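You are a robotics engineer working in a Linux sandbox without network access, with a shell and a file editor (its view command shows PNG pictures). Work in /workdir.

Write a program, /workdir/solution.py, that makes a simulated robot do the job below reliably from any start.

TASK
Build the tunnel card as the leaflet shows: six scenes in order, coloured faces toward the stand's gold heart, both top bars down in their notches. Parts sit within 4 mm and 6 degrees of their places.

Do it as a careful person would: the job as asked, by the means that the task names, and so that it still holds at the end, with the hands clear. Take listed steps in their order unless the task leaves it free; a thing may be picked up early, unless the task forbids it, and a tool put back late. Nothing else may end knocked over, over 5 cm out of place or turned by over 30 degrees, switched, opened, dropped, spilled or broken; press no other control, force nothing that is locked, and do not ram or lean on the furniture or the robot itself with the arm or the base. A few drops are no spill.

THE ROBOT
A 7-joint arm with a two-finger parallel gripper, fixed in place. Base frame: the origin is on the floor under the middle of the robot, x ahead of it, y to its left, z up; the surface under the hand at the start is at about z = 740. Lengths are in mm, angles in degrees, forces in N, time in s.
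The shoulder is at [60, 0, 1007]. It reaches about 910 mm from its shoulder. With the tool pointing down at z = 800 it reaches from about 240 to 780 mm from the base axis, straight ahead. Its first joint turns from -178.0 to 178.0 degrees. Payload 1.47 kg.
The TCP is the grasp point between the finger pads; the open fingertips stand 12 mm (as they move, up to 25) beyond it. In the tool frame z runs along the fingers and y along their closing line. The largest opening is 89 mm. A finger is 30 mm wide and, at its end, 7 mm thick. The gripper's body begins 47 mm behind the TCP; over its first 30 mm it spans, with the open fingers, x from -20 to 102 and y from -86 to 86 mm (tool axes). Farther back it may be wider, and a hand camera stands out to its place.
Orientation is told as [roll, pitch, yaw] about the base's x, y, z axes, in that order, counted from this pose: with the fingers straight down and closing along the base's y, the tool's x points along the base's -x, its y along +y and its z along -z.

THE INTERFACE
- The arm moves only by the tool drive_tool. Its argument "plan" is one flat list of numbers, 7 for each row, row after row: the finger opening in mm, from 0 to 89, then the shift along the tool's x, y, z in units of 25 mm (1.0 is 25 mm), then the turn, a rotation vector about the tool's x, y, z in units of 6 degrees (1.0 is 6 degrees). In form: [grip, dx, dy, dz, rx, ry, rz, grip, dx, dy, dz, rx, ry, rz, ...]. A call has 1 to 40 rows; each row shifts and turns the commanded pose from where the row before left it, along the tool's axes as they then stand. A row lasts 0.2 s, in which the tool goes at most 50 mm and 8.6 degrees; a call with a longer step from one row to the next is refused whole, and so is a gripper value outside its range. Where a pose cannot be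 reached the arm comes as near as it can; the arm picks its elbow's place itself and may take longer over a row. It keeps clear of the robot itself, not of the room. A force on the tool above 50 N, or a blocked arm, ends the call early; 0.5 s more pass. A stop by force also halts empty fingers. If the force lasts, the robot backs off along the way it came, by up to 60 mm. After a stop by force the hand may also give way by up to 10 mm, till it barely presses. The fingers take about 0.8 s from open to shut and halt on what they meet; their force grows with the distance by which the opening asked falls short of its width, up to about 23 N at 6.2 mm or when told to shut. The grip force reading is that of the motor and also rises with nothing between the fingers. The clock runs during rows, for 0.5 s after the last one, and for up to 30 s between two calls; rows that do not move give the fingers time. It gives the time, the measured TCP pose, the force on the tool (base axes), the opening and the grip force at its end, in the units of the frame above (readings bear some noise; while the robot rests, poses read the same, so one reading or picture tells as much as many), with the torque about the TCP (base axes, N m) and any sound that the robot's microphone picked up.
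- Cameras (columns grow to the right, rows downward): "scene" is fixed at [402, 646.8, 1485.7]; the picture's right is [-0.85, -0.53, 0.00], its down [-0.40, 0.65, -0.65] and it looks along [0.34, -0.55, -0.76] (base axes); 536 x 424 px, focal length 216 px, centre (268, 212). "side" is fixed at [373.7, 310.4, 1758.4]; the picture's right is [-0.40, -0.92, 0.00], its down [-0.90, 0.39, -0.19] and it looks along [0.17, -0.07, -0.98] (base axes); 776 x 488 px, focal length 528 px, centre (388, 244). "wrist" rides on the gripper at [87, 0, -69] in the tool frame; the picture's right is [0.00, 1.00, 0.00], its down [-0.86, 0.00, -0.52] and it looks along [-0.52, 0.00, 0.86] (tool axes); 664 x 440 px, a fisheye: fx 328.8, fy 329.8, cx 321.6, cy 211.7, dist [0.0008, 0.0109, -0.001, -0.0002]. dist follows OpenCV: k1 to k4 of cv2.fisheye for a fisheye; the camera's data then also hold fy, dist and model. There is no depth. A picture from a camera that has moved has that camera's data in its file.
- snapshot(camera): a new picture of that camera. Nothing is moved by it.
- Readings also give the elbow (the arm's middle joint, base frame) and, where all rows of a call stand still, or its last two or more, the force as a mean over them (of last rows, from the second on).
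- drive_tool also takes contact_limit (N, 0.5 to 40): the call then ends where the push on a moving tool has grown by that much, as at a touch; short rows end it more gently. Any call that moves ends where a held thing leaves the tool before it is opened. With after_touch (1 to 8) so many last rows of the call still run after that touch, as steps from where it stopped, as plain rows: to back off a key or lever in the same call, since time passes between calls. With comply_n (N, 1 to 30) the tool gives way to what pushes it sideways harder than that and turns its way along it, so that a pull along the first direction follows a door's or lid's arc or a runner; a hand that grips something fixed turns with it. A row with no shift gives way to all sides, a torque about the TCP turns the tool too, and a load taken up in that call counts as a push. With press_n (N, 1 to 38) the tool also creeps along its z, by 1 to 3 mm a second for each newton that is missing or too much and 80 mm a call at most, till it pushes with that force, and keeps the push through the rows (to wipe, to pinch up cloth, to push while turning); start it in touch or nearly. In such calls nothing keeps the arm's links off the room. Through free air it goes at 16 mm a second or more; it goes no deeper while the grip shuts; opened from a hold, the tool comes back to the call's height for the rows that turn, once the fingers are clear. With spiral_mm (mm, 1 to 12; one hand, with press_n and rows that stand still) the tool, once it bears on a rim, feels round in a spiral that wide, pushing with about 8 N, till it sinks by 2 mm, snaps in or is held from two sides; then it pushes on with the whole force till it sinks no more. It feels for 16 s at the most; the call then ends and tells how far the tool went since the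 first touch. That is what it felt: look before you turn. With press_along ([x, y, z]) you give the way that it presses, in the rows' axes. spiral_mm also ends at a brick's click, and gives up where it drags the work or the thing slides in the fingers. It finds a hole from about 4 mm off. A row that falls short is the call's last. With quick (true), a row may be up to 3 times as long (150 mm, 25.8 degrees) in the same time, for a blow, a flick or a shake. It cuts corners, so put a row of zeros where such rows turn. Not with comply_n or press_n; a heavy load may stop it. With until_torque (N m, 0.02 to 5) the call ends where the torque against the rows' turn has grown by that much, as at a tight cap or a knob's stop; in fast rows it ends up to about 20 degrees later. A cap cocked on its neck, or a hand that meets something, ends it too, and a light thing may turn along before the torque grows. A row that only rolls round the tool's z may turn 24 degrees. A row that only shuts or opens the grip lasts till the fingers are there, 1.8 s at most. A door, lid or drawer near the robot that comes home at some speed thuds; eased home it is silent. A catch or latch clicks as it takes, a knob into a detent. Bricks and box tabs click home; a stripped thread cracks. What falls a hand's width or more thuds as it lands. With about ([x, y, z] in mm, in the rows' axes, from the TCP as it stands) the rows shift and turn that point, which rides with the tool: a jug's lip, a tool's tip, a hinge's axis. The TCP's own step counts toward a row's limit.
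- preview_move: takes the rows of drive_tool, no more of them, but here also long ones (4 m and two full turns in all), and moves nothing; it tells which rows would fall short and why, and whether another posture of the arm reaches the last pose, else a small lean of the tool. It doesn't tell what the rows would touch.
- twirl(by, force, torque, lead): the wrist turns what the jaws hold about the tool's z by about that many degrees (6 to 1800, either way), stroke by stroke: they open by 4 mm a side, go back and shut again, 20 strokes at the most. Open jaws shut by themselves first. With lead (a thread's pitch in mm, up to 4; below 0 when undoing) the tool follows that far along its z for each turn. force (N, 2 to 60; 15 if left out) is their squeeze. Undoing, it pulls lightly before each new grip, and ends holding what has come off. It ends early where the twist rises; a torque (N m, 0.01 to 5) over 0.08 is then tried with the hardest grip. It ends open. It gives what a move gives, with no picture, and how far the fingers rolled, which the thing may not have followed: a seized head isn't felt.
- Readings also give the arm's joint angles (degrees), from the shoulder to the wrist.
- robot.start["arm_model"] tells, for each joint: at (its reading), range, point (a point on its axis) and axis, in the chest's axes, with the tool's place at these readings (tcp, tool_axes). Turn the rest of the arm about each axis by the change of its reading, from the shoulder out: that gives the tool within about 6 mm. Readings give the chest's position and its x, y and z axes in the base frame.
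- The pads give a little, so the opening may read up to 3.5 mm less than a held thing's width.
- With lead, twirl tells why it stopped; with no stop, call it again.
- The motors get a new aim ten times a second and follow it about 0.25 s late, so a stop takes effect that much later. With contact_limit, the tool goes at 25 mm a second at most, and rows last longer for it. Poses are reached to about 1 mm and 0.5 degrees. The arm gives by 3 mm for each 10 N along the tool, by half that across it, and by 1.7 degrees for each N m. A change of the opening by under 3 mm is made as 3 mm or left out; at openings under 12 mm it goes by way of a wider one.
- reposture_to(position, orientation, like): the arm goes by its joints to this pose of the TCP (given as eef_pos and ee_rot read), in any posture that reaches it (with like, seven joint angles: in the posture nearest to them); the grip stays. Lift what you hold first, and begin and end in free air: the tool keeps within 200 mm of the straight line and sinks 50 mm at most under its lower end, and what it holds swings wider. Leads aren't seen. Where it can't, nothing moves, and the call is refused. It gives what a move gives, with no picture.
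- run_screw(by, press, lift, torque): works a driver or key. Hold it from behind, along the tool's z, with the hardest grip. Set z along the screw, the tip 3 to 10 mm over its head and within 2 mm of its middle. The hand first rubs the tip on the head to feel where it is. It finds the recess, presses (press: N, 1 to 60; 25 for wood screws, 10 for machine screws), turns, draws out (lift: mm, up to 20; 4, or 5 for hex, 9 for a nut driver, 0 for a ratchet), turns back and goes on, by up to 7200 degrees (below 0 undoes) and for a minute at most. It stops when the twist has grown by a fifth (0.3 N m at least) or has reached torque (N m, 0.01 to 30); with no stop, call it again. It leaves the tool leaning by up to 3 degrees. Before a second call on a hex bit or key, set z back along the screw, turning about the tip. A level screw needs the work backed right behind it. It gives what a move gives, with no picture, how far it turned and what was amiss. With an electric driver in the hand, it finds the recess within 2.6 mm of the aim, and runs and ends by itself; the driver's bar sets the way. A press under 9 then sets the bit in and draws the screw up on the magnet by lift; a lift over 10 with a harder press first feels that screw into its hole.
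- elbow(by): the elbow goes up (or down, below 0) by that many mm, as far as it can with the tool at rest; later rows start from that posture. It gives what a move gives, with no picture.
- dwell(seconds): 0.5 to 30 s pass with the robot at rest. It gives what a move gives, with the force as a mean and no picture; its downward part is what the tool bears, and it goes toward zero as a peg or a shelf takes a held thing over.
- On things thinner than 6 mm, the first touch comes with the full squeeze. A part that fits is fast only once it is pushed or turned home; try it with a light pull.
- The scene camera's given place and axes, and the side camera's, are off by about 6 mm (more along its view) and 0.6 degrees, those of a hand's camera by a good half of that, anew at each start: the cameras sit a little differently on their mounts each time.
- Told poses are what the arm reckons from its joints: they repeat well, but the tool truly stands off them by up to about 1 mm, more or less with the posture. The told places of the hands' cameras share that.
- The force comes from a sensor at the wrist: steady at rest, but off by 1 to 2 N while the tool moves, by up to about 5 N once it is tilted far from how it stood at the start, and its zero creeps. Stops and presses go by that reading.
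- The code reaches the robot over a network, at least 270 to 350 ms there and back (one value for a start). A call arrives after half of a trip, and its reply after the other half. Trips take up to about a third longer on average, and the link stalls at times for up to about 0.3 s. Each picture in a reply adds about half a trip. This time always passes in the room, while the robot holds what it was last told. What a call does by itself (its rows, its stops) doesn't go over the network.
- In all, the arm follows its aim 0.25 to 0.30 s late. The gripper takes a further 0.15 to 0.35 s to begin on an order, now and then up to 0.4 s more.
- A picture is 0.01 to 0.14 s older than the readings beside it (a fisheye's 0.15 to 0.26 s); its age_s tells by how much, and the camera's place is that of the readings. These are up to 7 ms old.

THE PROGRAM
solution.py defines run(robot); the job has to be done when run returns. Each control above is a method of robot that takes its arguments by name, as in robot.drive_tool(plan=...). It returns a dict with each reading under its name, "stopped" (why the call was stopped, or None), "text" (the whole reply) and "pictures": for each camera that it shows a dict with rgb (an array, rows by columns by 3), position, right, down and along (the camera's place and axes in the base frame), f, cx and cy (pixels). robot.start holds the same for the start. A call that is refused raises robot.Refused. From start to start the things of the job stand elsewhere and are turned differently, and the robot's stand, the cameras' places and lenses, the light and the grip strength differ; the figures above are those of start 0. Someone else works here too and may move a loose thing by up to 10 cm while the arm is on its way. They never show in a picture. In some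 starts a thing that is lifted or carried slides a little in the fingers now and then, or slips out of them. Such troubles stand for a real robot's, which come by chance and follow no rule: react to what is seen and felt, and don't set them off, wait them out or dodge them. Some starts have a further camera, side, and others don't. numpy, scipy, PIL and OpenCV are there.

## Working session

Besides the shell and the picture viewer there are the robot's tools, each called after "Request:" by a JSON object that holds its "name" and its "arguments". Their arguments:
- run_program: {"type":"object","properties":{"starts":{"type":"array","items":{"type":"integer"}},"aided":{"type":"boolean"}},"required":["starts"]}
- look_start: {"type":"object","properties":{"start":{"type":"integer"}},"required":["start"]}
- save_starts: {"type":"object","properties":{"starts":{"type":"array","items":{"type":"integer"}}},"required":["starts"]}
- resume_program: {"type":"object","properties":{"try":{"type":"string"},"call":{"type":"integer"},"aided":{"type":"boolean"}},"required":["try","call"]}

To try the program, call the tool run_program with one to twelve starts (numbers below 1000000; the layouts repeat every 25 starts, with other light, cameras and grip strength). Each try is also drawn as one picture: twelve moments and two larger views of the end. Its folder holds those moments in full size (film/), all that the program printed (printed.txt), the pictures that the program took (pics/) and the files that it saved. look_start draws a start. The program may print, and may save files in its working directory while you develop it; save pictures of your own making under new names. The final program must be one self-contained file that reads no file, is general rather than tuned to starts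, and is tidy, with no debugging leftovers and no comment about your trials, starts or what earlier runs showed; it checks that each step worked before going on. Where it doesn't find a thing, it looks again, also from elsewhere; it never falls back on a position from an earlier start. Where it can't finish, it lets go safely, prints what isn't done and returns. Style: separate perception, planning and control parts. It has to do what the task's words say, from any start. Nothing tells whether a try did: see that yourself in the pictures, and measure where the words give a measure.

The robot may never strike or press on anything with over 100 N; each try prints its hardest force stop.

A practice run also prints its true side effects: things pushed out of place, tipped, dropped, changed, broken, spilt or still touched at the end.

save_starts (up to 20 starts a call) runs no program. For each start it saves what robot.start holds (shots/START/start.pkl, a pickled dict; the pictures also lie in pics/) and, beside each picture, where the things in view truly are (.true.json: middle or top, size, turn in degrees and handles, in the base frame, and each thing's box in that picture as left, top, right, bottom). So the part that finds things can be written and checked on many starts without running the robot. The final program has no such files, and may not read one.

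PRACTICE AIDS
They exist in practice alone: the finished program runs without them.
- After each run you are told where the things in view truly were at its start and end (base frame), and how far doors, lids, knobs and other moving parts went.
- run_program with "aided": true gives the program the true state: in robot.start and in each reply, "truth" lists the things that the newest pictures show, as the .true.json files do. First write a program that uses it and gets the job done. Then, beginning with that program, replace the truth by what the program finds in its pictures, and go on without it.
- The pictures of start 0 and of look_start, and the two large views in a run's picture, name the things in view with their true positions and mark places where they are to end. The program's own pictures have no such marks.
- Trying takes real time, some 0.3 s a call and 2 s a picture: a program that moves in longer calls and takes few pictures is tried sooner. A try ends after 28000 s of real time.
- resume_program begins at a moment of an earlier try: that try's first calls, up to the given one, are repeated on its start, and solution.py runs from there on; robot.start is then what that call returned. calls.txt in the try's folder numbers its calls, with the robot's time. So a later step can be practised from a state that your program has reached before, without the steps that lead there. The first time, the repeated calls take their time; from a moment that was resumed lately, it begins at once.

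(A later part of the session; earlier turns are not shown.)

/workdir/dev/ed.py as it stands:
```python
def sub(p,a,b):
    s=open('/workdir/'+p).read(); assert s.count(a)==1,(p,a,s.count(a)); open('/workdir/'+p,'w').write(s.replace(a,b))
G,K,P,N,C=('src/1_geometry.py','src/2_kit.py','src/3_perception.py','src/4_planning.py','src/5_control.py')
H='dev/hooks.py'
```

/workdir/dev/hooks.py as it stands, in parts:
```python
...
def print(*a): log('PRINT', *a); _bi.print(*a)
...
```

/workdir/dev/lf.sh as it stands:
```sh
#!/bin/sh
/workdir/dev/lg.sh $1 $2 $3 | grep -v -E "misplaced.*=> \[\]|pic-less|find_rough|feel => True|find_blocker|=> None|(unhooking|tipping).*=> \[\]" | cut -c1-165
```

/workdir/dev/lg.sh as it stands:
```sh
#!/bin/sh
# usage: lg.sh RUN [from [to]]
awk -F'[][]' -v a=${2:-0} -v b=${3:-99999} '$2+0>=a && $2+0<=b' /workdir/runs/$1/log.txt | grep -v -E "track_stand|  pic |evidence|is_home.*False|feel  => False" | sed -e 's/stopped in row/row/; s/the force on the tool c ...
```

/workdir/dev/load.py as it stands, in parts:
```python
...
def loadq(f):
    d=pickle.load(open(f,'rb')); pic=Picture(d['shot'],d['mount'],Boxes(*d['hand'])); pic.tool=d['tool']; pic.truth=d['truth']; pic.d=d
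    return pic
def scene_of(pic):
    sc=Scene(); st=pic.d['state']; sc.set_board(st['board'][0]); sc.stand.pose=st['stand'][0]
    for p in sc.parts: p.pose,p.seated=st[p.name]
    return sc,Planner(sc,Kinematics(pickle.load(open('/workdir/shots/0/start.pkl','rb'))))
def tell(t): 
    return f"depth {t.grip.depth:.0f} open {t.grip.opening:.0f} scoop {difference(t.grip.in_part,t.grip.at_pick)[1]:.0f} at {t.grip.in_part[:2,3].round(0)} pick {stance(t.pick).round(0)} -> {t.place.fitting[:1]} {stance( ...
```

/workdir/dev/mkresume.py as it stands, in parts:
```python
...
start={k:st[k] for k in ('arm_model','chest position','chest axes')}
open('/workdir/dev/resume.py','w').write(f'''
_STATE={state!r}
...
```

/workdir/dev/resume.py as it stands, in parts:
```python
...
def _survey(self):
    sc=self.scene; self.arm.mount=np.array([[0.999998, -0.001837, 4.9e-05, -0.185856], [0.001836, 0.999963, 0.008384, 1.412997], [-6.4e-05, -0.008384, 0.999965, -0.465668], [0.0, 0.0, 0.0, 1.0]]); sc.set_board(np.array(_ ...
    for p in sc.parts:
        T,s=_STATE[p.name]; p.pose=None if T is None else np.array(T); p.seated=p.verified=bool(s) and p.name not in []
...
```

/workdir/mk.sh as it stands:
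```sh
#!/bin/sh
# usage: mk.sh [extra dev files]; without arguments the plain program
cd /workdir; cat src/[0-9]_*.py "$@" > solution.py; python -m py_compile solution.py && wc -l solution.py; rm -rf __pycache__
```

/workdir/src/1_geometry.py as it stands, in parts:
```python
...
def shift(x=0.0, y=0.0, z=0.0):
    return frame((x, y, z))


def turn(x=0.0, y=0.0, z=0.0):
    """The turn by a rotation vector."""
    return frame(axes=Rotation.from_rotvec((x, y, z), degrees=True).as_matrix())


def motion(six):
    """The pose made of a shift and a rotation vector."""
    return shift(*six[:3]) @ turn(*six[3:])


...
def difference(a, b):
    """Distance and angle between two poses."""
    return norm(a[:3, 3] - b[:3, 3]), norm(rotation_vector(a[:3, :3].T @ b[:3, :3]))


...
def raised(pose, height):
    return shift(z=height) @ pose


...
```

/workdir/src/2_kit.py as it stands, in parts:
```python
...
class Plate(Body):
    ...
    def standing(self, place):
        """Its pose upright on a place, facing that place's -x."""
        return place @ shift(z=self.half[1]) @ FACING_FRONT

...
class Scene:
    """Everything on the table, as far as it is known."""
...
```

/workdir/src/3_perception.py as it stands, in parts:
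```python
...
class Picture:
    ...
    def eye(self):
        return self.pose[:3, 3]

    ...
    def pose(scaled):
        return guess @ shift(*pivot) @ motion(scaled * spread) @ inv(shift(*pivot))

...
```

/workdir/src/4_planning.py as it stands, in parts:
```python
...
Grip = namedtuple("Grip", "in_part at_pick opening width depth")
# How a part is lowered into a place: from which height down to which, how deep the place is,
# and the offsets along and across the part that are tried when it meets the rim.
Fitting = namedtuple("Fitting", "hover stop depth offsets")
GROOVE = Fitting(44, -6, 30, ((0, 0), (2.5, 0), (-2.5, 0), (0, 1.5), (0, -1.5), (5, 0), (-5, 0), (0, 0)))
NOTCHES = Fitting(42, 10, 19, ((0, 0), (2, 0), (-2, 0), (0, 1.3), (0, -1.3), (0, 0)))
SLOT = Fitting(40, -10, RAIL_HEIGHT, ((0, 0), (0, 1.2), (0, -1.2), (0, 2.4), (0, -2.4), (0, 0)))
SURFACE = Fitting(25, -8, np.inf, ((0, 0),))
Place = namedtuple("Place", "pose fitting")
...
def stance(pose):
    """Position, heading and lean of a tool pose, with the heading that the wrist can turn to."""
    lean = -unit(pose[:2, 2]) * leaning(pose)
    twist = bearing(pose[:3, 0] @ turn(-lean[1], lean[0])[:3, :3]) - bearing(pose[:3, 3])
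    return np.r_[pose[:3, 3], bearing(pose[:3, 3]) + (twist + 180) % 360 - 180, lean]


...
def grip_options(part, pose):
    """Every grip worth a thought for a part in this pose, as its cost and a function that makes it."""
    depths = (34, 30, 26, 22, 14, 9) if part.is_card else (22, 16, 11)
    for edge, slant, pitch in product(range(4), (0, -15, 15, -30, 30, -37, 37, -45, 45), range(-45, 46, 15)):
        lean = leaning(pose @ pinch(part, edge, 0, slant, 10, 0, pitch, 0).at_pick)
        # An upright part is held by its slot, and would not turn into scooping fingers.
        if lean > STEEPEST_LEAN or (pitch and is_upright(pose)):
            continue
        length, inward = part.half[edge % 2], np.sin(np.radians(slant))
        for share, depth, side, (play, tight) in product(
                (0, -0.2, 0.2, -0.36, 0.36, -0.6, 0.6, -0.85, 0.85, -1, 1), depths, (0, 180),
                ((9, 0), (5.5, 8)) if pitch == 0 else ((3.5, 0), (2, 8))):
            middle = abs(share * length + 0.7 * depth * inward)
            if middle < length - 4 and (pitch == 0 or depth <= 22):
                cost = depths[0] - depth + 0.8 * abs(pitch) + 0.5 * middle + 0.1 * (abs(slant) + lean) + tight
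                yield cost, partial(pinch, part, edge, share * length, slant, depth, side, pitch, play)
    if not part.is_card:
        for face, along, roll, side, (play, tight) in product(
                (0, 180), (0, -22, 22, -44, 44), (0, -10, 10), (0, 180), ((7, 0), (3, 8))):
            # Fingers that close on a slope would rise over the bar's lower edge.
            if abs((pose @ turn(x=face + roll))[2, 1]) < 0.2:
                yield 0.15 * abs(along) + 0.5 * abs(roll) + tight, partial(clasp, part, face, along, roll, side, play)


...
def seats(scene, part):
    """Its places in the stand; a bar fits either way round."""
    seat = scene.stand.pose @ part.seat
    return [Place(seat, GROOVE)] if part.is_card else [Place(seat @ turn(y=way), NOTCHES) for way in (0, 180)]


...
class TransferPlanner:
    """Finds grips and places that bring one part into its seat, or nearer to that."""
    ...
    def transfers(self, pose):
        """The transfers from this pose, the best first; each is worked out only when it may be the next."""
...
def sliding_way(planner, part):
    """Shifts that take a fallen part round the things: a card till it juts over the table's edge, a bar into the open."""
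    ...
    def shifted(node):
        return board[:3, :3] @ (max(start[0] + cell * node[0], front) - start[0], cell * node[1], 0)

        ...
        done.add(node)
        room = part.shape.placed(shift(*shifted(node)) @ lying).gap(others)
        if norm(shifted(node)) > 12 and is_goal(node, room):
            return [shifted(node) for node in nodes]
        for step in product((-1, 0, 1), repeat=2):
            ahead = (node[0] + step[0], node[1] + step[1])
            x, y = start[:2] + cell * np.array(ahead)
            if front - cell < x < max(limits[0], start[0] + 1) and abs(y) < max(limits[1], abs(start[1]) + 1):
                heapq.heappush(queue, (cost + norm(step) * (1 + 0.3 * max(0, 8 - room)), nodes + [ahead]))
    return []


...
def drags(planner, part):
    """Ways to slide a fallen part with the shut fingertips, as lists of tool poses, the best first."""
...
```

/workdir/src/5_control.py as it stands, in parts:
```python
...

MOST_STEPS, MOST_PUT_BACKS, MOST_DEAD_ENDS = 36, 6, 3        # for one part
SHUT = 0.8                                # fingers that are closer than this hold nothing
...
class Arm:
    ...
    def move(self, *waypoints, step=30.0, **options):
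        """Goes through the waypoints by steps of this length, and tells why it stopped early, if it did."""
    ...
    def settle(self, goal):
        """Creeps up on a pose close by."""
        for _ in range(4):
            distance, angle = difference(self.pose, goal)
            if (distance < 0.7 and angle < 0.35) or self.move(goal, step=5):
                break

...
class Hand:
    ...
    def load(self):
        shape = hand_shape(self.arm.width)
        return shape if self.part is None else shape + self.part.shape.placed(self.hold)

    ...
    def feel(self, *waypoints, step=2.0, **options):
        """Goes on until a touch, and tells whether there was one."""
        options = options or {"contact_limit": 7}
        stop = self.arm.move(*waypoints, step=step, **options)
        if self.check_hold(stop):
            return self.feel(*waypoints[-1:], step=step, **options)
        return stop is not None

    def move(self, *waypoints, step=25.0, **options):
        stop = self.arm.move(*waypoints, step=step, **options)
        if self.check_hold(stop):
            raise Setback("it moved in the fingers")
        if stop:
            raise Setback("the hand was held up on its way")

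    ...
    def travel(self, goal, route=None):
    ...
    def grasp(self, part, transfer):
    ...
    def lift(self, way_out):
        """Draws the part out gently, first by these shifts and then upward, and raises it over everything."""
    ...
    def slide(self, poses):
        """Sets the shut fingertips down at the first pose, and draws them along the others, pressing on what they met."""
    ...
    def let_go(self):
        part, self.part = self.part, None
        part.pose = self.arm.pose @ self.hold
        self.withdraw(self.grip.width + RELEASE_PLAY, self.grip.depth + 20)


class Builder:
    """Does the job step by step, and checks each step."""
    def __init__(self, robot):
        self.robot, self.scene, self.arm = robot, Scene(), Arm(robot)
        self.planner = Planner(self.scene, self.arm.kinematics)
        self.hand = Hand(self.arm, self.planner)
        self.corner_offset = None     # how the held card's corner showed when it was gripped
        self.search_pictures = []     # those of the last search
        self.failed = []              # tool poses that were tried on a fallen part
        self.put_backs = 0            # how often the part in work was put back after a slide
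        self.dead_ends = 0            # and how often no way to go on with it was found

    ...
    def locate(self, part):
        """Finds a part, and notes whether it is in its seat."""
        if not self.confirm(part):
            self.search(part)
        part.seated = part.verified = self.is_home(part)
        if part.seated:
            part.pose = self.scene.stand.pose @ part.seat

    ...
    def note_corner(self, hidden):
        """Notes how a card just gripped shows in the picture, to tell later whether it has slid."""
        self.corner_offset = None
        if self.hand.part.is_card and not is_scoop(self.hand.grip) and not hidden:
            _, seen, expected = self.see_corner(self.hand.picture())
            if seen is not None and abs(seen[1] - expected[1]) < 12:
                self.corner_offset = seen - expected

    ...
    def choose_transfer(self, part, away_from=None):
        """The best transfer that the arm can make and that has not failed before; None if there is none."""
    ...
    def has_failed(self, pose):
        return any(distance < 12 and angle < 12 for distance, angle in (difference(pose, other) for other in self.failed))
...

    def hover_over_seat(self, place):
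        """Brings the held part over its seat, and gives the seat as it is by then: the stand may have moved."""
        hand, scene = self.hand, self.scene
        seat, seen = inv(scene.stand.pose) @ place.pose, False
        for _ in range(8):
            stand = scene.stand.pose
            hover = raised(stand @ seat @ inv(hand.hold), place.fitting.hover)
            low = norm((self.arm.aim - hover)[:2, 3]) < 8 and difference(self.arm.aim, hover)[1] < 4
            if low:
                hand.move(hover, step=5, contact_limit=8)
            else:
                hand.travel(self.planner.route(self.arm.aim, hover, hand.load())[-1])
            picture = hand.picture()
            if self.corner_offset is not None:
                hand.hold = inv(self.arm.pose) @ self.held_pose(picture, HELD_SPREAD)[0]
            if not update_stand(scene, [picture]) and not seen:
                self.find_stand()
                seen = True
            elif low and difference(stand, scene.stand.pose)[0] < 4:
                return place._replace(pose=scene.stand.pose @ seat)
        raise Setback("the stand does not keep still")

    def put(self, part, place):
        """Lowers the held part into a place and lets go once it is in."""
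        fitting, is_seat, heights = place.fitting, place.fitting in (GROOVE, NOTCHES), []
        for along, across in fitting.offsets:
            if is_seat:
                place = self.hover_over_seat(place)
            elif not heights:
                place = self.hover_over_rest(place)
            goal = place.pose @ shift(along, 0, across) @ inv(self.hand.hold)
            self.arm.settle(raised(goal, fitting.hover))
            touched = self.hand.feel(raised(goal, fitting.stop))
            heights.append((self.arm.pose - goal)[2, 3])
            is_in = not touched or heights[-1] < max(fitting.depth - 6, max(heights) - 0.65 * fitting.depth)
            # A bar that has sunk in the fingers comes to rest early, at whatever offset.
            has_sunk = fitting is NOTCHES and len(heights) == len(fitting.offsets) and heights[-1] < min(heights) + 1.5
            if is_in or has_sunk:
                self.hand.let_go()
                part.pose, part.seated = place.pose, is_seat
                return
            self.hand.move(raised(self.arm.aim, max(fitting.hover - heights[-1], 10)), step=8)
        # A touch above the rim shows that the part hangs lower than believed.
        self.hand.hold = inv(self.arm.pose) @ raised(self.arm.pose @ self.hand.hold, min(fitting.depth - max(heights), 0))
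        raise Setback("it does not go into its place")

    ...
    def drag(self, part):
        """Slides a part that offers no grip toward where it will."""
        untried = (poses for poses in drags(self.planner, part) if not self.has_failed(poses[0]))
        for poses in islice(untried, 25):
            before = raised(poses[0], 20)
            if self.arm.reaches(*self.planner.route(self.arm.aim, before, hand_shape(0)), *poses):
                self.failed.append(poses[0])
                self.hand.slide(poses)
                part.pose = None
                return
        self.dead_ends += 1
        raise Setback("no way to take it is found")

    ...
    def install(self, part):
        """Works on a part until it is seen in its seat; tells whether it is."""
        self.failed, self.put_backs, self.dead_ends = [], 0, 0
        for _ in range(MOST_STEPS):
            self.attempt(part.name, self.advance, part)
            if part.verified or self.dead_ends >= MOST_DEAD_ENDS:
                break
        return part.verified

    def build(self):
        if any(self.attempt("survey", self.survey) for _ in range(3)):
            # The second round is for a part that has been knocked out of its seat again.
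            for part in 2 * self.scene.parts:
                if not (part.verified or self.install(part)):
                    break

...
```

```bash
cd /workdir && for f in $(grep -l " slide " runs/0[23]*/log.txt); do r=$(basename $(dirname $f)); echo "== $r"; grep -E "fit_anyhow|slide |choose_transfer.*T\(" $f | grep -B1 -A1 " slide " | grep -v "^--" | sed -E 's/\[p[0-9,p]*\]//; s/hits.*//' | cut -c1-110 | head -14; done 2>/dev/null | head -150
```

```text
== 026_start119
[ 600.0] fit_anyhow  mountain card  => Fit([488.4 463.6 766.7   2.5 166.7   1.3] 
[ 600.0] slide [515.7 506.9 800.5  45.  -14.1  14.1] -> [394.7 507.  800.5]
[ 689.7] fit_anyhow  mountain card  => Fit([479.3 463.4 761.8   0.7 169.3  -0.3] 
[ 689.7] slide [514.3 512.4 796.6  45.  -20.    0. ] -> [402.4 512.5 796.6]
[ 777.4] fit_anyhow  mountain card  => Fit([467.2 463.3 760.5  -1.7 170.8  -0.7] 
[ 777.4] slide [494.6 506.4 790.4  90.   -0.   -0. ] -> [394.9 506.5 790.4]
[ 862.3] fit_anyhow  mountain card  => Fit([463.2 463.7 760.2  -1.6 171.3  -0.7] 
[ 862.3] slide [492.3 421.8 790.6  90.   -0.   -0. ] -> [396.5 421.9 790.6]
[ 946.5] fit_anyhow  mountain card  => Fit([461.7 463.5 759.9  -1.1 171.4  -0.6] 
[ 946.5] slide [489.5 506.4 789.5 135.   -0.   -0. ] -> [395.2 506.5 789.5]
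[1027.6] fit_anyhow  mountain card  => Fit([455.  462.8 759.1  -1.7 171.9  -0.7] 
[1027.6] slide [482.6 505.8 788.4  45.   -0.   -0. ] -> [395.  505.9 788.4]
[1110.6] fit_anyhow  mountain card  => Fit([452.4 462.6 759.2  -1.3 172.1  -0.7] 
[1110.6] slide [480.2 505.6 788.5  90.   -0.   -0. ] -> [395.2 505.7 788.5]
== 026_start123
[ 719.6] fit_anyhow  right bar  => Fit([479.3 113.8 751.9  -0.   -0.  -97. ] 
[ 719.6] slide [466.7  60.6 779.6  -0.   -0.   -0. ] -> [ 436.6 -104.4  779.6]
[ 830.0] fit_anyhow  right bar  => Fit([481.6  96.1 751.9 134.7 119.4  -0. ] 
== 028_start119
[1032.6] fit_anyhow  mountain card  => Fit([455.  462.7 759.3  -1.7 172.   -0.7] 
[1032.6] slide [527.1 462.7 795.7  90.  -35.    0. ] -> [439.6 462.8 795.7]
[1116.8] fit_anyhow  mountain card  => Fit([421.3 462.9 748.6   0.1 180.   -0. ] 
[1116.8] slide [503.1 472.1 778.2  90.  -14.1 -14.1] -> [449.3 472.2 778.2]
[1205.3] fit_anyhow  mountain card  => Fit([ 376.5  460.2  748.6    6.9 -179.9    0. ] 
== 029_start129
[ 690.2] fit_anyhow  window card  => Fit([ 554.8  349.3  759.8 -138.6   99.5   -9.6] 
[ 690.2] slide [637.2 309.4 798.3  90.   -0.   -0. ] -> [498.8 384.4 798.3]
[ 779.0] fit_anyhow  window card  => Fit([ 521.2  384.3  760.9 -151.4   84.9   -9.7] 
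[ 779.0] slide [606.4 331.6 797.4  45.   -0.   -0. ] -> [501.6 376.6 797.4]
[ 866.5] fit_anyhow  window card  => Fit([506.2 394.4 759.7 163.3 -67.   10.8] 
== 031_start142
[4253.9] fit_anyhow  garden card  => Fit([580.1  25.3 759.2   2.2 -14.6 171.4] 
[4253.9] slide [643.   58.9 789.8 -45.   -0.   -0. ] -> [643.1 118.9 789.8]
[4350.7] fit_anyhow  garden card  => Fit([581.1  24.9 758.8   2.1 -14.6 173.5] 
[4350.7] slide [548.1 -14.1 778.4  -0.   -0.   -0. ] -> [548.1  45.9 778.4]
[4443.0] fit_anyhow  garden card  => Fit([ 574.4   76.4  757.4  -10.    -0.4 -168.8] 
== 035_start157
[1422.9] fit_anyhow  left bar  => Fit([ 517.   263.9  751.8  129.2 -125.3    0. ] 
[1422.9] slide [522.2 291.3 779.5  45.   -0.   -0. ] -> [432.2 291.3 779.5]
[1519.8] fit_anyhow  left bar  => Fit([513.3 263.9 751.8  -0.    0.   90. ] 
[1519.8] slide [507.3 263.9 779.5  90.   -0.   -0. ] -> [432.3 263.9 779.5]
[1613.5] fit_anyhow  left bar  => Fit([513.4 263.8 751.8  -0.    0.   90. ] 
[1613.5] slide [507.4 291.  779.5  45.   -0.   -0. ] -> [432.4 291.  779.5]
[1712.1] fit_anyhow  left bar  => Fit([513.3 263.9 751.8  -0.    0.   90. ] 
[1712.1] slide [519.3 291.1 779.5  -0.   -0.   -0. ] -> [444.3 291.2 779.5]
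[1808.5] fit_anyhow  left bar  => Fit([513.3 264.5 751.8  -0.    0.   90. ] 
[1808.5] slide [507.3 291.7 779.5   0.   -0.   -0. ] -> [432.3 291.8 779.5]
[1905.3] fit_anyhow  left bar  => Fit([513.4 264.7 751.8  -0.    0.   90. ] 
[1905.3] slide [507.4 264.7 779.5 135.   -0.   -0. ] -> [432.4 264.7 779.5]
[2003.0] fit_anyhow  left bar  => Fit([513.3 264.8 751.8  -0.    0.   89.9] 
[2003.0] slide [507.3 264.8 779.5 -90.   -0.   -0. ] -> [432.3 264.9 779.5]
```

```bash
cd /workdir && cat > /tmp/e.py <<'EOF'
exec(open('dev/ed.py').read())
sub(N,"(0, 180), (0, -22, 22, -44, 44), (0, -10, 10)","(0, 180), range(-50, 51, 10), (0, -10, 10)")
sub(N,"heapq.heappush(queue, (cost + norm(step) * (1 + 0.3 * max(0, 8 - room)), nodes + [ahead]))",
      "toll = 1 + 0.3 * max(0, 8 - room) + 5 * max(0, -1 - room)\n                heapq.heappush(queue, (cost + norm(step) * toll, nodes + [ahead]))")
sub(N,"""# and the offsets along and across the part that are tried when it meets the rim.
Fitting = namedtuple("Fitting", "hover stop depth offsets")
GROOVE = Fitting(44, -6, 30, ((0, 0), (2.5, 0), (-2.5, 0), (0, 1.5), (0, -1.5), (5, 0), (-5, 0), (0, 0)))
""","""# and the offsets along and across the part that are tried when it meets the rim.
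# A groove's second offset lies beside it, to feel the rim's height in case the card has sunk in the fingers.
Fitting = namedtuple("Fitting", "hover stop depth offsets")
GROOVE = Fitting(44, -6, 30, ((0, 0), (0, 8), (0, 0), (2.5, 0), (-2.5, 0), (0, 1.5), (0, -1.5), (5, 0), (-5, 0)))
""")
sub(C,"def hover_over_seat(self, place):","def hover_over_seat(self, place, height):")
sub(C,"hover = raised(stand @ seat @ inv(hand.hold), place.fitting.hover)","hover = raised(stand @ seat @ inv(hand.hold), height)")
sub(C,"""        fitting, is_seat, heights = place.fitting, place.fitting in (GROOVE, NOTCHES), []
""","""        fitting, is_seat = place.fitting, place.fitting in (GROOVE, NOTCHES)
        hover, heights = fitting.hover, []
""")
sub(C,"place = self.hover_over_seat(place)","place = self.hover_over_seat(place, hover)")
sub(C,"self.arm.settle(raised(goal, fitting.hover))","self.arm.settle(raised(goal, hover))")
sub(C,"""            self.hand.move(raised(self.arm.aim, max(fitting.hover - heights[-1], 10)), step=8)
""","""            # A part that has sunk in the fingers may be in already, and has to come out before it is shifted.
            hover = max(hover, min(heights) + fitting.depth + 5)
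            self.hand.move(raised(self.arm.aim, max(hover - heights[-1], 10)), step=8)
""")
sub(C,"""        untried = (poses for poses in drags(self.planner, part) if not self.has_failed(poses[0]))
""","""        if self.dragged_from is not None and difference(self.dragged_from, part.pose)[0] < 3:
            self.dead_ends += 1
        untried = (poses for poses in drags(self.planner, part) if not self.has_failed(poses[0]))
""")
sub(C,"""                self.failed.append(poses[0])
                self.hand.slide(poses)
                part.pose = None
                return
""","""                self.failed.append(poses[0])
                self.dragged_from, part.pose = part.pose, None
                self.hand.slide(poses)
                return
""")
sub(C,"""        self.put_backs = 0            # how often""","""        self.dragged_from = None      # where it lay before it was last slid along
        self.put_backs = 0            # how often""")
sub(C,"self.failed, self.put_backs, self.dead_ends = [], 0, 0","self.failed, self.dragged_from, self.put_backs, self.dead_ends = [], None, 0, 0")
sub(C,"MOST_DEAD_ENDS = 36, 6, 3 ","MOST_DEAD_ENDS = 36, 6, 4 ")
EOF
python /tmp/e.py && cd dev && cat > t30.py <<'EOF'
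exec(open('load.py').read())
def case(run,n,k,v):
    pic=loadq(f'../runs/{run}/p{n:03d}.pkl'); sc,pl=scene_of(pic); part=sc.parts[k]; part.pose=motion(np.array(v,float)); return sc,pl,part
for run,n,k,v in (('035_start157',127,7,[517.,263.9,751.8,129.2,-125.3,0]),('035_start157',134,7,[513.3,263.9,751.8,0,0,90.]),('035_start157',134,7,[520.3,200.9,751.8,0,0,90.]),
   ('026_start119',40,1,[455.,462.7,759.3,-1.7,172.,-0.7]),('026_start119',40,1,[421.3,462.9,748.6,0.1,180.,-0.]),('029_start129',60,5,[554.8,349.3,759.8,-138.6,99.5,-9.6]),('026_start123',60,6,[479.3,113.8,751.9,0,0,-97.])):
    try: sc,pl,part=case(run,n,k,v)
    except Exception as e: print(e); continue
    print(run,v); t0=time.time()
    for t in islice(TransferPlanner(pl,part).transfers(part.pose),1): print('  ',tell(t),round(time.time()-t0,1))
    print('  ',np.array(sliding_way(pl,part))[:,:2].round(0).tolist())
    for poses in islice(drags(pl,part),1): print('  ',stance(poses[0]).round(0),len(poses),poses[-1][:3,3].round(0),round(time.time()-t0,1))
EOF
python t30.py
```

```text
035_start157 [517.0, 263.9, 751.8, 129.2, -125.3, 0]
   [[0.0, 0.0], [0.0, 15.0], [0.0, 30.0], [0.0, 45.0], [0.0, 60.0], [0.0, 75.0], [0.0, 90.0], [0.0, 105.0], [0.0, 120.0], [0.0, 135.0], [0.0, 150.0], [-15.0, 165.0]]
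   [517. 177. 783.  90. -14.  14.] 12 [502. 342. 783.] 3.3
035_start157 [513.3, 263.9, 751.8, 0, 0, 90.0]
   [[0.0, 0.0], [15.0, 15.0], [15.0, 30.0], [15.0, 45.0], [15.0, 60.0], [15.0, 75.0], [15.0, 90.0], [15.0, 105.0], [15.0, 120.0], [15.0, 135.0], [0.0, 150.0], [-15.0, 165.0]]
   [497. 193. 784.  45. -35.   0.] 12 [482. 358. 784.] 4.0
035_start157 [520.3, 200.9, 751.8, 0, 0, 90.0]
   [[0.0, 0.0], [0.0, 15.0], [0.0, 30.0], [0.0, 45.0], [0.0, 60.0], [0.0, 75.0], [0.0, 90.0], [0.0, 105.0], [0.0, 120.0], [0.0, 135.0], [0.0, 150.0], [0.0, 165.0], [0.0, 180.0], [0.0, 195.0], [0.0, 210.0], [-15.0, 225.0]]
   [518. 113. 780.  90. -20.   0.] 16 [503. 338. 780.] 3.4
026_start119 [455.0, 462.7, 759.3, -1.7, 172.0, -0.7]
   [[0.0, 0.0], [-15.0, 0.0], [-30.0, 0.0], [-45.0, 0.0], [-60.0, 0.0], [-75.0, 0.0], [-88.0, 0.0]]
   [527. 463. 796.  90. -35.   0.] 7 [440. 463. 796.] 2.9
026_start119 [421.3, 462.9, 748.6, 0.1, 180.0, -0.0]
   [[0.0, 0.0], [-15.0, 0.0], [-30.0, 0.0], [-45.0, 0.0], [-54.0, 0.0]]
   [503. 472. 778.  90. -14. -14.] 5 [449. 472. 778.] 3.3
029_start129 [554.8, 349.3, 759.8, -138.6, 99.5, -9.6]
   [[0.0, 0.0], [-15.0, 15.0], [-30.0, 30.0], [-45.0, 45.0], [-60.0, 60.0], [-60.0, 75.0], [-60.0, 90.0], [-75.0, 90.0], [-90.0, 90.0], [-105.0, 90.0], [-120.0, 90.0], [-135.0, 90.0], [-138.0, 90.0]]
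   [603. 335. 794.  45.  -0.  -0.] 13 [465. 425. 794.] 3.9
026_start123 [479.3, 113.8, 751.9, 0, 0, -97.0]
   depth 5 open 46 scoop 0 at [30.  0.] pick [476.  84. 775.  83.   0.  -0.] -> (25,) [556.  -4. 791. -90.  -0.   0.] 3.6
   [[0.0, 0.0], [-0.0, -15.0], [-0.0, -30.0], [-0.0, -45.0], [-15.0, -60.0], [-15.0, -75.0], [-15.0, -90.0], [-15.0, -105.0], [-15.0, -120.0], [-15.0, -135.0], [-30.0, -150.0], [-30.0, -165.0]]
   [489. 194. 784.  90. -25. -25.] 12 [459.  29. 784.] 4.2
```

```bash
cd /workdir && ONLY="window card" python dev/mkresume.py 035_start157 91 && python - <<'EOF'
import pickle,numpy as np
d=pickle.load(open('/workdir/runs/035_start157/p091.pkl','rb'))
open('/workdir/dev/resume.py','a').write(f'''
def _survey2(self):
    _survey(self); part=self.scene.cards[5]; h=self.hand; h.part=part; h.hold=np.array({np.round(d['hold'],6).tolist()}); self.arm.opening=0
    h.grip=Grip(inv(h.hold),inv(h.hold),20,2.0,30); self.note_corner(False)
    self.put(part,seats(self.scene,part)[0])
Builder.survey=_survey2
''')
EOF
./mk.sh dev/hooks.py dev/resume.py
```

```text
1011.4 ['557 1010.1 s drive_tool', '558 1011.4 s dwell', '559 1011.7 s snapshot']
1930 solution.py
```

Request:
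{"name": "resume_program", "arguments": {"try": "035_start157", "call": 559}}

```text
start 157: the program ran to its end; ended at 1064 s after 36 calls; force stops 0; side effects: none; picture: runs/037_start157/film.png
truly, at the start (base frame, mm): sky scene card middle [609.0, -35.0, 801.0], turned -90.0 degrees; mountain scene card middle [564.0, 415.0, 801.0], turned -90.0 degrees; forest scene card middle [654.0, -35.0, 801.0], turned -90.0 degrees; cottage scene card middle [654.0, 415.0, 801.0], turned -90.0 degrees; garden scene card middle [564.0, -35.0, 801.0], turned -90.0 degrees; window scene card middle [605.0, 415.0, 802.0], turned -90.0 degrees; notched top bar middle [487.0, 278.0, 765.0], turned 0.0 degrees; notched top bar middle [487.0, 102.0, 765.0], turned 0.0 degrees
truly, at the end (base frame, mm): sky scene card middle [687.0, 191.0, 823.0], turned -90.0 degrees; mountain scene card middle [665.0, 191.0, 823.0], turned -90.0 degrees; forest scene card middle [643.0, 190.0, 823.0], turned -90.0 degrees; cottage scene card middle [621.0, 191.0, 823.0], turned -90.0 degrees; garden scene card middle [599.0, 191.0, 823.0], turned -90.0 degrees; window scene card middle [577.0, 191.0, 823.0], turned -90.0 degrees; notched top bar middle [487.0, 278.0, 765.0], turned 0.0 degrees; notched top bar middle [487.0, 102.0, 765.0], turned 0.0 degrees; grooved card stand middle [632.0, 191.0, 775.0], turned -90.0 degrees; teal work board middle [572.0, 190.0, 752.0], turned -90.0 degrees; tunnel card leaflet middle [881.0, 224.0, 873.0], turned -86.0 degrees
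Not in its seat: right bar, left bar
```

```bash
cd /workdir && dev/lf.sh 037_start157; ONLY="left bar" python dev/mkresume.py 035_start157 121 && ./mk.sh dev/hooks.py dev/resume.py
```

```text
[1016.3] held_pose p2 => [[577.5 190.5 867.2 69.4 -69.6 -69.4],0.0] 
[1021.6] stop [578.4 191.2 898.7 89.9 -0.3 -15.1] row 13: touch [0.9, -1.9, 1.4] w 2.0
[1026.2] held_pose p3 => [[578.2 191.2 885.3 69.2 -69.5 -69.4],0.5] 
[1031.6] stop [570.4 191.5 929.5 89.8 -0.1 -14.9] row 7: touch [0.5, -0.1, 0.5] w 2.0
[1035.8] held_pose p4 => [[577.4 191. 886.1 69.1 -69.5 -69.4],0.7] 
[1041.7] stop [578.1 191.1 898.1 89.8 -0.1 -14.7] row 22: touch [0.5, -1.8, 1.4] w 2.0
[1057.6] fit_standing window card [p5,p6] => Fit([577.9 191.4 823.3 68.5 -69.8 -69.7] hits 154 miss 7 doubt 0.93) 
[1057.6] is_home window card => True 
[1063.0] PRINT Not in its seat: right bar, left bar
1368.2 ['776 1366.9 s drive_tool', '777 1368.2 s dwell', '778 1368.4 s snapshot', '779 1368.9 s preview_move']
1924 solution.py
```

Request:
{"name": "resume_program", "arguments": {"try": "035_start157", "call": 778}}

```text
start 157: the program ran to its end; ended at 1742 s after 202 calls; force stops 0; side effects: none; picture: runs/038_start157/film.png
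truly, at the start (base frame, mm): sky scene card middle [609.0, -35.0, 801.0], turned -90.0 degrees; mountain scene card middle [564.0, 415.0, 801.0], turned -90.0 degrees; forest scene card middle [654.0, -35.0, 801.0], turned -90.0 degrees; cottage scene card middle [654.0, 415.0, 801.0], turned -90.0 degrees; garden scene card middle [564.0, -35.0, 801.0], turned -90.0 degrees; window scene card middle [605.0, 415.0, 802.0], turned -90.0 degrees; notched top bar middle [487.0, 278.0, 765.0], turned 0.0 degrees; notched top bar middle [487.0, 102.0, 765.0], turned 0.0 degrees
truly, at the end (base frame, mm): sky scene card middle [680.0, 190.0, 823.0], turned -88.0 degrees; mountain scene card middle [658.0, 190.0, 823.0], turned -88.0 degrees; forest scene card middle [636.0, 189.0, 823.0], turned -88.0 degrees; cottage scene card middle [614.0, 188.0, 823.0], turned -88.0 degrees; garden scene card middle [592.0, 188.0, 823.0], turned -88.0 degrees; window scene card middle [527.0, 116.0, 797.0], turned 62.0 degrees; notched top bar middle [624.0, 233.0, 873.0], turned -88.0 degrees; notched top bar middle [627.0, 144.0, 873.0], turned -88.0 degrees; grooved card stand middle [624.0, 188.0, 775.0], turned -88.0 degrees; teal work board middle [572.0, 190.0, 752.0], turned -90.0 degrees; tunnel card leaflet middle [881.0, 224.0, 873.0], turned -86.0 degrees
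Not in its seat: window card
```

```bash
cd /workdir && dev/lf.sh 038_start157
```

```text
[1426.7] fit_anyhow left bar [p4,p5,p6,p7] => Fit([487.9 278.5 765.4 69.5 69.7 69. ] hits 169 miss 30 doubt 0.18) (5.3s)
[1476.0] fit_anyhow left bar [p8,p9,p10,p11] => Fit([488. 278.5 765.5 69.5 -69.2 -69. ] hits 176 miss 41 doubt 0.14) (4.7s)
[1534.1] fit_anyhow left bar [p12,p13,p14,p15] => Fit([488.1 278.3 765.3 69. 69.5 69.3] hits 184 miss 27 doubt 0.17) (4.4s)
[1534.1] misplaced [p1,p2,p3,p12,p13,p14] => [window card] 
[1550.1] fit_standing window card [p16,p17] => Fit([570.7 187.1 823.3 70.2 -67.9 -67.9] hits 0 miss 135 doubt 5.00) 
[1598.7] fit_anyhow window card [p21,p22,p23,p24] => Fit([ 479.8 300. 768.2 135.6 -103.1 18.1] hits 473 miss 7 doubt 0.13) (2.4s)
[1598.7] choose_transfer left bar => T(depth 11 open 24 scoop 0 at [-77.9 15.7] pick [488.4 200.4 781.3 90.2 0.2 -44.8] -> hover 25 [482.6 -35. 764.8 69.3 -69.3 -69.
[1628.6] grasp width 6.0
[1658.0] stop [482.2 42.6 780.8 -90.1 0.2 45. ] row 15: touch [-1.1, 1.1, 1.7] w 6.0
[1673.8] fit_standing left bar [p26] => Fit([482.9 -35. 764.6 69.1 -69.2 -69.4] hits 60 miss 0 doubt 0.47) 
[1673.8] choose_transfer left bar => T(depth 22 open 24 scoop 0 at [ 0. 19.1] pick [482.8 -35. 783.7 -90.1 0. 0. ] -> hover 42 [624. 233.1 872.8 90. 1.5 1.5]) 
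[1697.7] grasp width 6.0
[1709.0] fit_held_bar p27 left bar => [626. 232.9 935.2 90. 1.1 1.6] 
[1712.9] fit_held_bar p28 left bar => [623.4 232.8 915. 90. 1.1 1.6] 
[1733.2] fit_standing left bar [p29,p30] => Fit([624.8 233.1 873.2 90.2 1.1 1.3] hits 109 miss 0 doubt 0.25) 
[1733.2] is_home left bar => True 
[1741.4] PRINT Not in its seat: window card
```

```bash
cd /workdir && cat > /tmp/e.py <<'EOF'
exec(open('dev/ed.py').read())
sub(C,"""            # The second round is for a part that has been knocked out of its seat again.
            for part in 2 * self.scene.parts:
""","""            # The later rounds are for a part that has been knocked out of its seat again.
            for part in self.scene.cards + 2 * self.scene.parts:
""")
EOF
python /tmp/e.py; dev/lg.sh 024_start107 480 640 | grep -v pic-less | cut -c1-150 | head -30; grep -E "pic 5[0-9] " runs/024_start107/log.txt
```

```text
[ 488.1] fit_standing window card [p49,p50] => Fit([577.6 191.7 823.7 68.8 -69.4 -69.2] hits 131 miss 5 doubt 1.05) 
[ 488.1] is_home window card => True 
[ 498.3] fit_standing right bar [p51] => Fit([487.8 101.9 764.8 69. -69. -69.5] hits 48 miss 0 doubt 0.47) 
[ 498.3] choose_transfer right bar => T(depth 22 open 24 scoop 0 at [ 0. 19.1] pick [487.7 101.9 783.8 90. 0. 0. ] -> hover 42 [634.5 145.3 872.9 0.1 
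[ 552.6] fit_standing right bar [p54,p55] => Fit([633.1 145.7 873. -0. 127.8 126.3] hits 94 miss 10 doubt 0.31) 
[ 552.6] is_home right bar => True 
[ 563.5] fit_standing left bar [p56] => Fit([487.8 278. 764.7 69. -69. -69.5] hits 57 miss 0 doubt 0.44) 
[ 563.5] choose_transfer left bar => T(depth 22 open 24 scoop 0 at [ 0. 19.1] pick [487.7 278. 783.8 90. 0. -0. ] -> hover 42 [634.3 234.9 872.9 0.1 1
[ 626.5] fit_standing left bar [p59,p60] => Fit([633. 236.1 872.9 -0.2 126.6 127.9] hits 104 miss 0 doubt 0.28) 
[ 626.5] is_home left bar => True 
[ 635.3] PRINT The tunnel card is built.
[ 488.1]   pic 50 [487.6 191.4 957.6  89.7 -38.    0.2]
[ 498.3]   pic 51 [444.8 103.1 873.1  89.9 -22.2   0. ]
[ 527.7]   pic 52 [635.1 145.4 940.7   0.1   0.   -0.2]
[ 531.2]   pic 53 [632.  145.9 933.7   0.    0.1   0.3]
[ 547.0]   pic 54 [632.  104.1 980.8  -0.1  -0.2 -21.8]
[ 552.6]   pic 55 [632.1 187.  981.1  -0.1  -0.2  21.9]
[ 563.5]   pic 56 [446.5 278.6 873.9  90.1 -22.   -0.1]
[ 599.0]   pic 57 [634.3 235.5 953.4   0.   -0.1  -0. ]
[ 603.1]   pic 58 [631.7 236.2 933.8   0.   -0.1  -0. ]
[ 620.7]   pic 59 [632.  193.8 981.2  -0.2   0.  -22.2]
```

```bash
cd /workdir && cat > dev/layb.py <<'EOF'

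# practice only: lays the left bar down at an awkward spot, then lets the program fetch it
def _survey3(self):
    _survey(self); sc=self.scene; part=sc.bars[1]
    self.locate(part); t=self.choose_transfer(part)
    x,y,way,tilt=SPOT
    place=Place(part.standing(shift(x,y,sc.level)@turn(z=way))@turn(x=tilt),SURFACE)
    self.hand.grasp(part,t); part.pose=None; self.hand.lift([])
    goal=place.pose@inv(self.hand.hold); self.hand.travel(raised(goal,25)); self.hand.feel(raised(goal,-8)); self.hand.let_go()
    part.pose=None
Builder.survey=_survey3
EOF
python dev/mkresume.py 024_start107 55; echo "SPOT=(531,225,0,28)" > dev/spot.py; ./mk.sh dev/hooks.py dev/resume.py dev/spot.py dev/layb.py; python - <<'EOF'
import os; os.chdir('/workdir/dev'); exec(open('load.py').read())
b=Scene().bars[1]; print(b.standing(np.eye(4))@turn(x=28))
EOF
```

```text
552.6 ['355 551.3 s drive_tool', '356 552.6 s dwell', '357 553.0 s snapshot', '358 553.7 s preview_move']
1933 solution.py
[[ 0.   -0.47 -0.88  0.  ]
 [-1.    0.    0.    0.  ]
 [ 0.    0.88 -0.47 16.  ]
 [ 0.    0.    0.    1.  ]]
```

Request:
{"name": "resume_program", "arguments": {"try": "024_start107", "call": 357}}

```text
start 107: the program ran to its end; ended at 2544 s after 976 calls; force stops 0; side effects: none; picture: runs/039_start107/film.png
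truly, at the start (base frame, mm): sky scene card middle [609.0, -35.0, 801.0], turned -90.0 degrees; mountain scene card middle [564.0, 415.0, 801.0], turned -90.0 degrees; forest scene card middle [654.0, -35.0, 801.0], turned -90.0 degrees; cottage scene card middle [654.0, 415.0, 801.0], turned -90.0 degrees; garden scene card middle [564.0, -35.0, 801.0], turned -90.0 degrees; window scene card middle [605.0, 415.0, 802.0], turned -90.0 degrees; notched top bar middle [487.0, 278.0, 765.0], turned 0.0 degrees; notched top bar middle [487.0, 102.0, 765.0], turned 0.0 degrees; teal work board middle [572.0, 190.0, 752.0], turned -90.0 degrees; grooved card stand middle [632.0, 190.0, 775.0], turned -90.0 degrees
truly, at the end (base frame, mm): sky scene card middle [656.0, 342.0, 823.0], turned -93.0 degrees; mountain scene card middle [634.0, 343.0, 823.0], turned -93.0 degrees; forest scene card middle [612.0, 344.0, 823.0], turned -93.0 degrees; cottage scene card middle [590.0, 345.0, 823.0], turned -93.0 degrees; garden scene card middle [568.0, 346.0, 823.0], turned -93.0 degrees; window scene card middle [546.0, 348.0, 823.0], turned -93.0 degrees; notched top bar middle [706.0, -35.0, 743.0], turned -2.0 degrees; notched top bar middle [599.0, 299.0, 873.0], turned -93.0 degrees; grooved card stand middle [601.0, 344.0, 775.0], turned -93.0 degrees; teal work board middle [540.0, 348.0, 752.0], turned -93.0 degrees; tunnel card leaflet middle [881.0, 223.0, 873.0], turned -86.0 degrees
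left bar: the fingers met something before they were round it
left bar: no way to take it is found
left bar: no way to take it is found
left bar: it is not seen well enough
left bar: no way to take it is found
Not in its seat: mountain card, left bar
```

```bash
cd /workdir && dev/lf.sh 039_start107
```

```text
[ 563.2] fit_standing left bar [p1] => Fit([487.6 278. 764.8 69. -68.9 -69.5] hits 57 miss 0 doubt 0.43) 
[ 563.2] choose_transfer left bar => T(depth 22 open 24 scoop 0 at [ 0. 19.1] pick [487.5 278. 783.9 90. 0. -0. ] -> hover 42 [634.2 234.8 872.9 0. 127.3 127.3]) 
[ 583.6] grasp width 6.0
[ 602.8] stop [523. 224.6 780.5 89.9 -27.7 -0.1] row 17: touch [0.3, 0.0, 0.1] w 6.0
[ 659.1] fit_anyhow left bar [p5,p6,p7,p8] => Fit([518.2 225.3 751.8 0. 0. 89.4] hits 207 miss 0 doubt 0.16) (3.0s)
[ 659.1] choose_transfer left bar => T(depth 5 open 38 scoop 0 at [50. 0.] pick [518.7 275.3 774.8 -90.6 0. 0. ] -> hover 25 [607.4 -34.4 767.8 0. 0. 89.9]) (3.8s)
[ 688.5] stop [519.3 275.6 778.9 -90.6 -0.1 0. ] row 9: touch [-0.4, 0.3, 0.3] w 38.0
[ 691.2] grasp width 38.0
[ 691.2] PRINT left bar: the fingers met something before they were round it
[ 751.6] fit_anyhow left bar [p12,p13,p14,p15] => Fit([ 518.1 225.4 751.8 126.6 -128. -0. ] hits 216 miss 0 doubt 0.17) (2.9s)
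[ 751.6] slide [515.7 137.3 780.3 90. -20. 0. ] -> [500.9 332.4 780.3]
[ 776.7] stop [516.2 137.4 773.5 90.1 -19.8 -0. ] row 16: touch [0.3, 0.5, 0.3] w 0.0
[ 807.3] search_stand [p16,p17,p18] => Fit([601.9 345.5 748.8 0. 0. -2.6] hits 135 miss 5 doubt 0.20) (2.4s)
[ 845.7] fit_anyhow left bar [p19,p20,p21,p22] => Fit([571.9 167.6 753.1 -71.7 0.8 -3.1] hits 113 miss 81 doubt 0.47) (6.2s)
[ 894.0] fit_anyhow left bar [p23,p24,p25,p26] => Fit([ 560.9 166.7 757. -2.1 -130.3 121.7] hits 120 miss 56 doubt 0.37) (6.2s)
[ 957.0] fit_anyhow left bar [p27,p28,p29,p30] => Fit([571.7 167.1 765.4 -2.5 -96.4 149.4] hits 123 miss 84 doubt 0.31) (6.7s)
[1000.7] fit_anyhow left bar [p31,p32,p33,p34] => Fit([557.9 74.1 761.1 -82.4 1.6 -3.1] hits 86 miss 39 doubt 0.97) (4.4s)
[1045.5] fit_anyhow left bar [p35,p36,p37,p38] => Fit([ 562.8 166.4 764. -3.3 -112.4 138. ] hits 160 miss 57 doubt 0.29) (4.6s)
[1104.5] fit_anyhow left bar [p39,p40,p41,p42] => Fit([570.7 166.6 756.1 91.6 0.2 -2.3] hits 98 miss 72 doubt 0.41) (6.3s)
[1145.4] fit_anyhow left bar [p43,p44,p45,p46] => Fit([ 486.8 407.2 751.8 -132.3 122.1 0. ] hits 112 miss 0 doubt 0.20) (2.2s)
[1145.4] choose_transfer left bar => T(depth 5 open 46 scoop 0 at [-40. 0.] pick [483.6 447. 774.8 94.6 -0. -0. ] -> hover 25 [ 607.4 -34.4 767.8 -127.2 127.3 0. ]) 
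[1174.9] grasp width 32.0
[1260.3] fit_anyhow left bar [p51,p52,p53,p54] => Fit([ 598.4 14.4 759.2 -112.5 -133.5 -0.2] hits 61 miss 53 doubt 0.60) (5.5s)
[1307.6] fit_anyhow left bar [p55,p56,p57,p58] => Fit([598.4 14.6 758.2 2.8 4.5 -80.8] hits 47 miss 57 doubt 0.42) (5.2s)
[1366.0] fit_anyhow left bar [p59,p60,p61,p62] => Fit([608.3 12.8 758.3 -5.1 -11. 88.7] hits 88 miss 48 doubt 0.32) (5.5s)
[1405.3] fit_anyhow left bar [p63,p64,p65,p66] => Fit([ 607.8 -34.6 752.5 126.4 -127. -3.1] hits 166 miss 0 doubt 0.26) (2.5s)
[1405.3] slide [571.9 -34.7 781.4 -0. -0. -0. ] -> [676.9 -34.8 781.4]
[1431.1] stop [571.3 -34.3 773.2 0. 0.1 0. ] row 17: touch [-0.3, 0.8, -0.3] w 0.0
[1501.1] fit_anyhow left bar [p70,p71,p72,p73] => Fit([ 707.1 -34.5 742.8 -123.6 130.8 0. ] hits 181 miss 0 doubt 0.16) (2.5s)
[1501.1] PRINT left bar: no way to take it is found
[1577.9] fit_anyhow left bar [p77,p78,p79,p80] => Fit([707.3 -34.4 742.8 0. 0. 86.7] hits 185 miss 0 doubt 0.16) (2.1s)
[1577.9] PRINT left bar: no way to take it is found
[1658.0] fit_anyhow left bar [p84,p85,p86,p87] => Fit([707.2 -34.5 742.8 0. -0. 86.7] hits 176 miss 0 doubt 0.16) (2.1s)
[1658.0] misplaced [p81,p82,p83,p84,p85,p86] => [mountain card] 
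[1673.2] fit_standing mountain card [p88,p89] => Fit([633.9 344.9 824.3 67.2 -71. -71.5] hits 92 miss 4 doubt 2.54) 
[1722.9] fit_anyhow mountain card [p93,p94,p95,p96] => Fit([ 537.5 -79.3 771.4 -4.3 -174.7 41.2] hits 173 miss 0 doubt 3.08) (5.2s)
[1765.7] fit_anyhow mountain card [p97,p98,p99,p100] => Fit([ 521.6 -82.5 757.9 -4.4 -177.2 29.2] hits 182 miss 0 doubt 5.96) (5.8s)
[1822.3] fit_anyhow mountain card [p101,p102,p103,p104] => Fit([ 536.9 -75.5 773.9 -4.4 -169.4 58.5] hits 139 miss 0 doubt 2.04) (5.9s)
[1861.3] fit_anyhow mountain card [p105,p106,p107,p108] => Fit([555.2 -79.8 771.8 152.5 -3.7 -0.9] hits 213 miss 2 doubt 3.56) (5.2s)
[1905.4] fit_anyhow mountain card [p109,p110,p111,p112] => Fit([ 563.7 -84.7 757.5 -4.4 -177.4 29.1] hits 184 miss 0 doubt 5.97) (6.5s)
[1963.2] fit_anyhow mountain card [p113,p114,p115,p116] => Fit([519.7 -80.6 763.5 154.9 -3.9 -0.8] hits 175 miss 0 doubt 6.00) (7.7s)
[2007.9] fit_anyhow mountain card [p117,p118,p119,p120] => Fit([ 661.2 362. 875.8 110. -117.7 28.3] hits 39 miss 79 doubt 0.46) (5.9s)
[2041.7] fit_anyhow mountain card [p121,p122,p123,p124] => Fit([673. 349.5 789. 92.3 -85.7 -55.1] hits 21 miss 17 doubt 5.59) (6.8s)
[2085.8] fit_anyhow mountain card [p125,p126,p127,p128] => Fit([ 682.5 338. 801. -102.1 112.6 -0.9] hits 29 miss 28 doubt 1.08) (5.5s)
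[2118.4] fit_anyhow mountain card [p129,p130,p131,p132] => Fit([649.1 339.3 819.7 90.5 -92.8 -54.4] hits 49 miss 39 doubt 0.86) (5.9s)
[2153.1] fit_anyhow mountain card [p133,p134,p135,p136] => Fit([ 679.8 336.2 855.8 122.9 -122. -7.6] hits 43 miss 49 doubt 0.47) (7.4s)
[2194.6] fit_anyhow mountain card [p137,p138,p139,p140] => Fit([ 683.7 334.5 806. 110.3 -120.1 14.9] hits 41 miss 38 doubt 2.17) (7.8s)
[2194.6] PRINT left bar: it is not seen well enough
[2254.8] fit_anyhow left bar [p144,p145,p146,p147] => Fit([707.2 -34.3 742.8 0. -0. 86.7] hits 181 miss 0 doubt 0.16) (2.9s)
[2254.8] misplaced [p141,p142,p143,p144,p145,p146] => [mountain card] 
[2266.6] fit_standing mountain card [p148] => Fit([636.8 343.8 823.3 69.6 -72.6 -70.2] hits 43 miss 1 doubt 2.65) 
[2273.8] fit_standing mountain card [p148,p149] => Fit([632.7 344.8 824.2 66.3 -69.8 -72.1] hits 82 miss 3 doubt 2.93) 
[2320.8] fit_anyhow mountain card [p153,p154,p155,p156] => Fit([ 472.9 -78.8 765.1 -4.2 -177.1 29.3] hits 220 miss 3 doubt 3.30) (7.9s)
[2366.7] fit_anyhow mountain card [p157,p158,p159,p160] => Fit([ 505.8 -74.9 771.7 -4.2 -170.3 55.4] hits 111 miss 0 doubt 2.04) (9.0s)
[2424.7] fit_anyhow mountain card [p161,p162,p163,p164] => Fit([ 513.9 -81. 762.5 -4.3 -175.7 37. ] hits 173 miss 0 doubt 6.00) (7.0s)
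[2464.8] fit_anyhow mountain card [p165,p166,p167,p168] => Fit([610.6 -88.1 748.1 3.9 179.6 1.7] hits 193 miss 1 doubt 1.26) (8.0s)
[2515.7] fit_anyhow mountain card [p169,p170,p171,p172] => Fit([583.9 -74.8 781.4 139.5 -3.5 -0.7] hits 142 miss 17 doubt 0.73) (6.1s)
[2515.7] PRINT left bar: no way to take it is found
[2543.5] PRINT Not in its seat: mountain card, left bar
```

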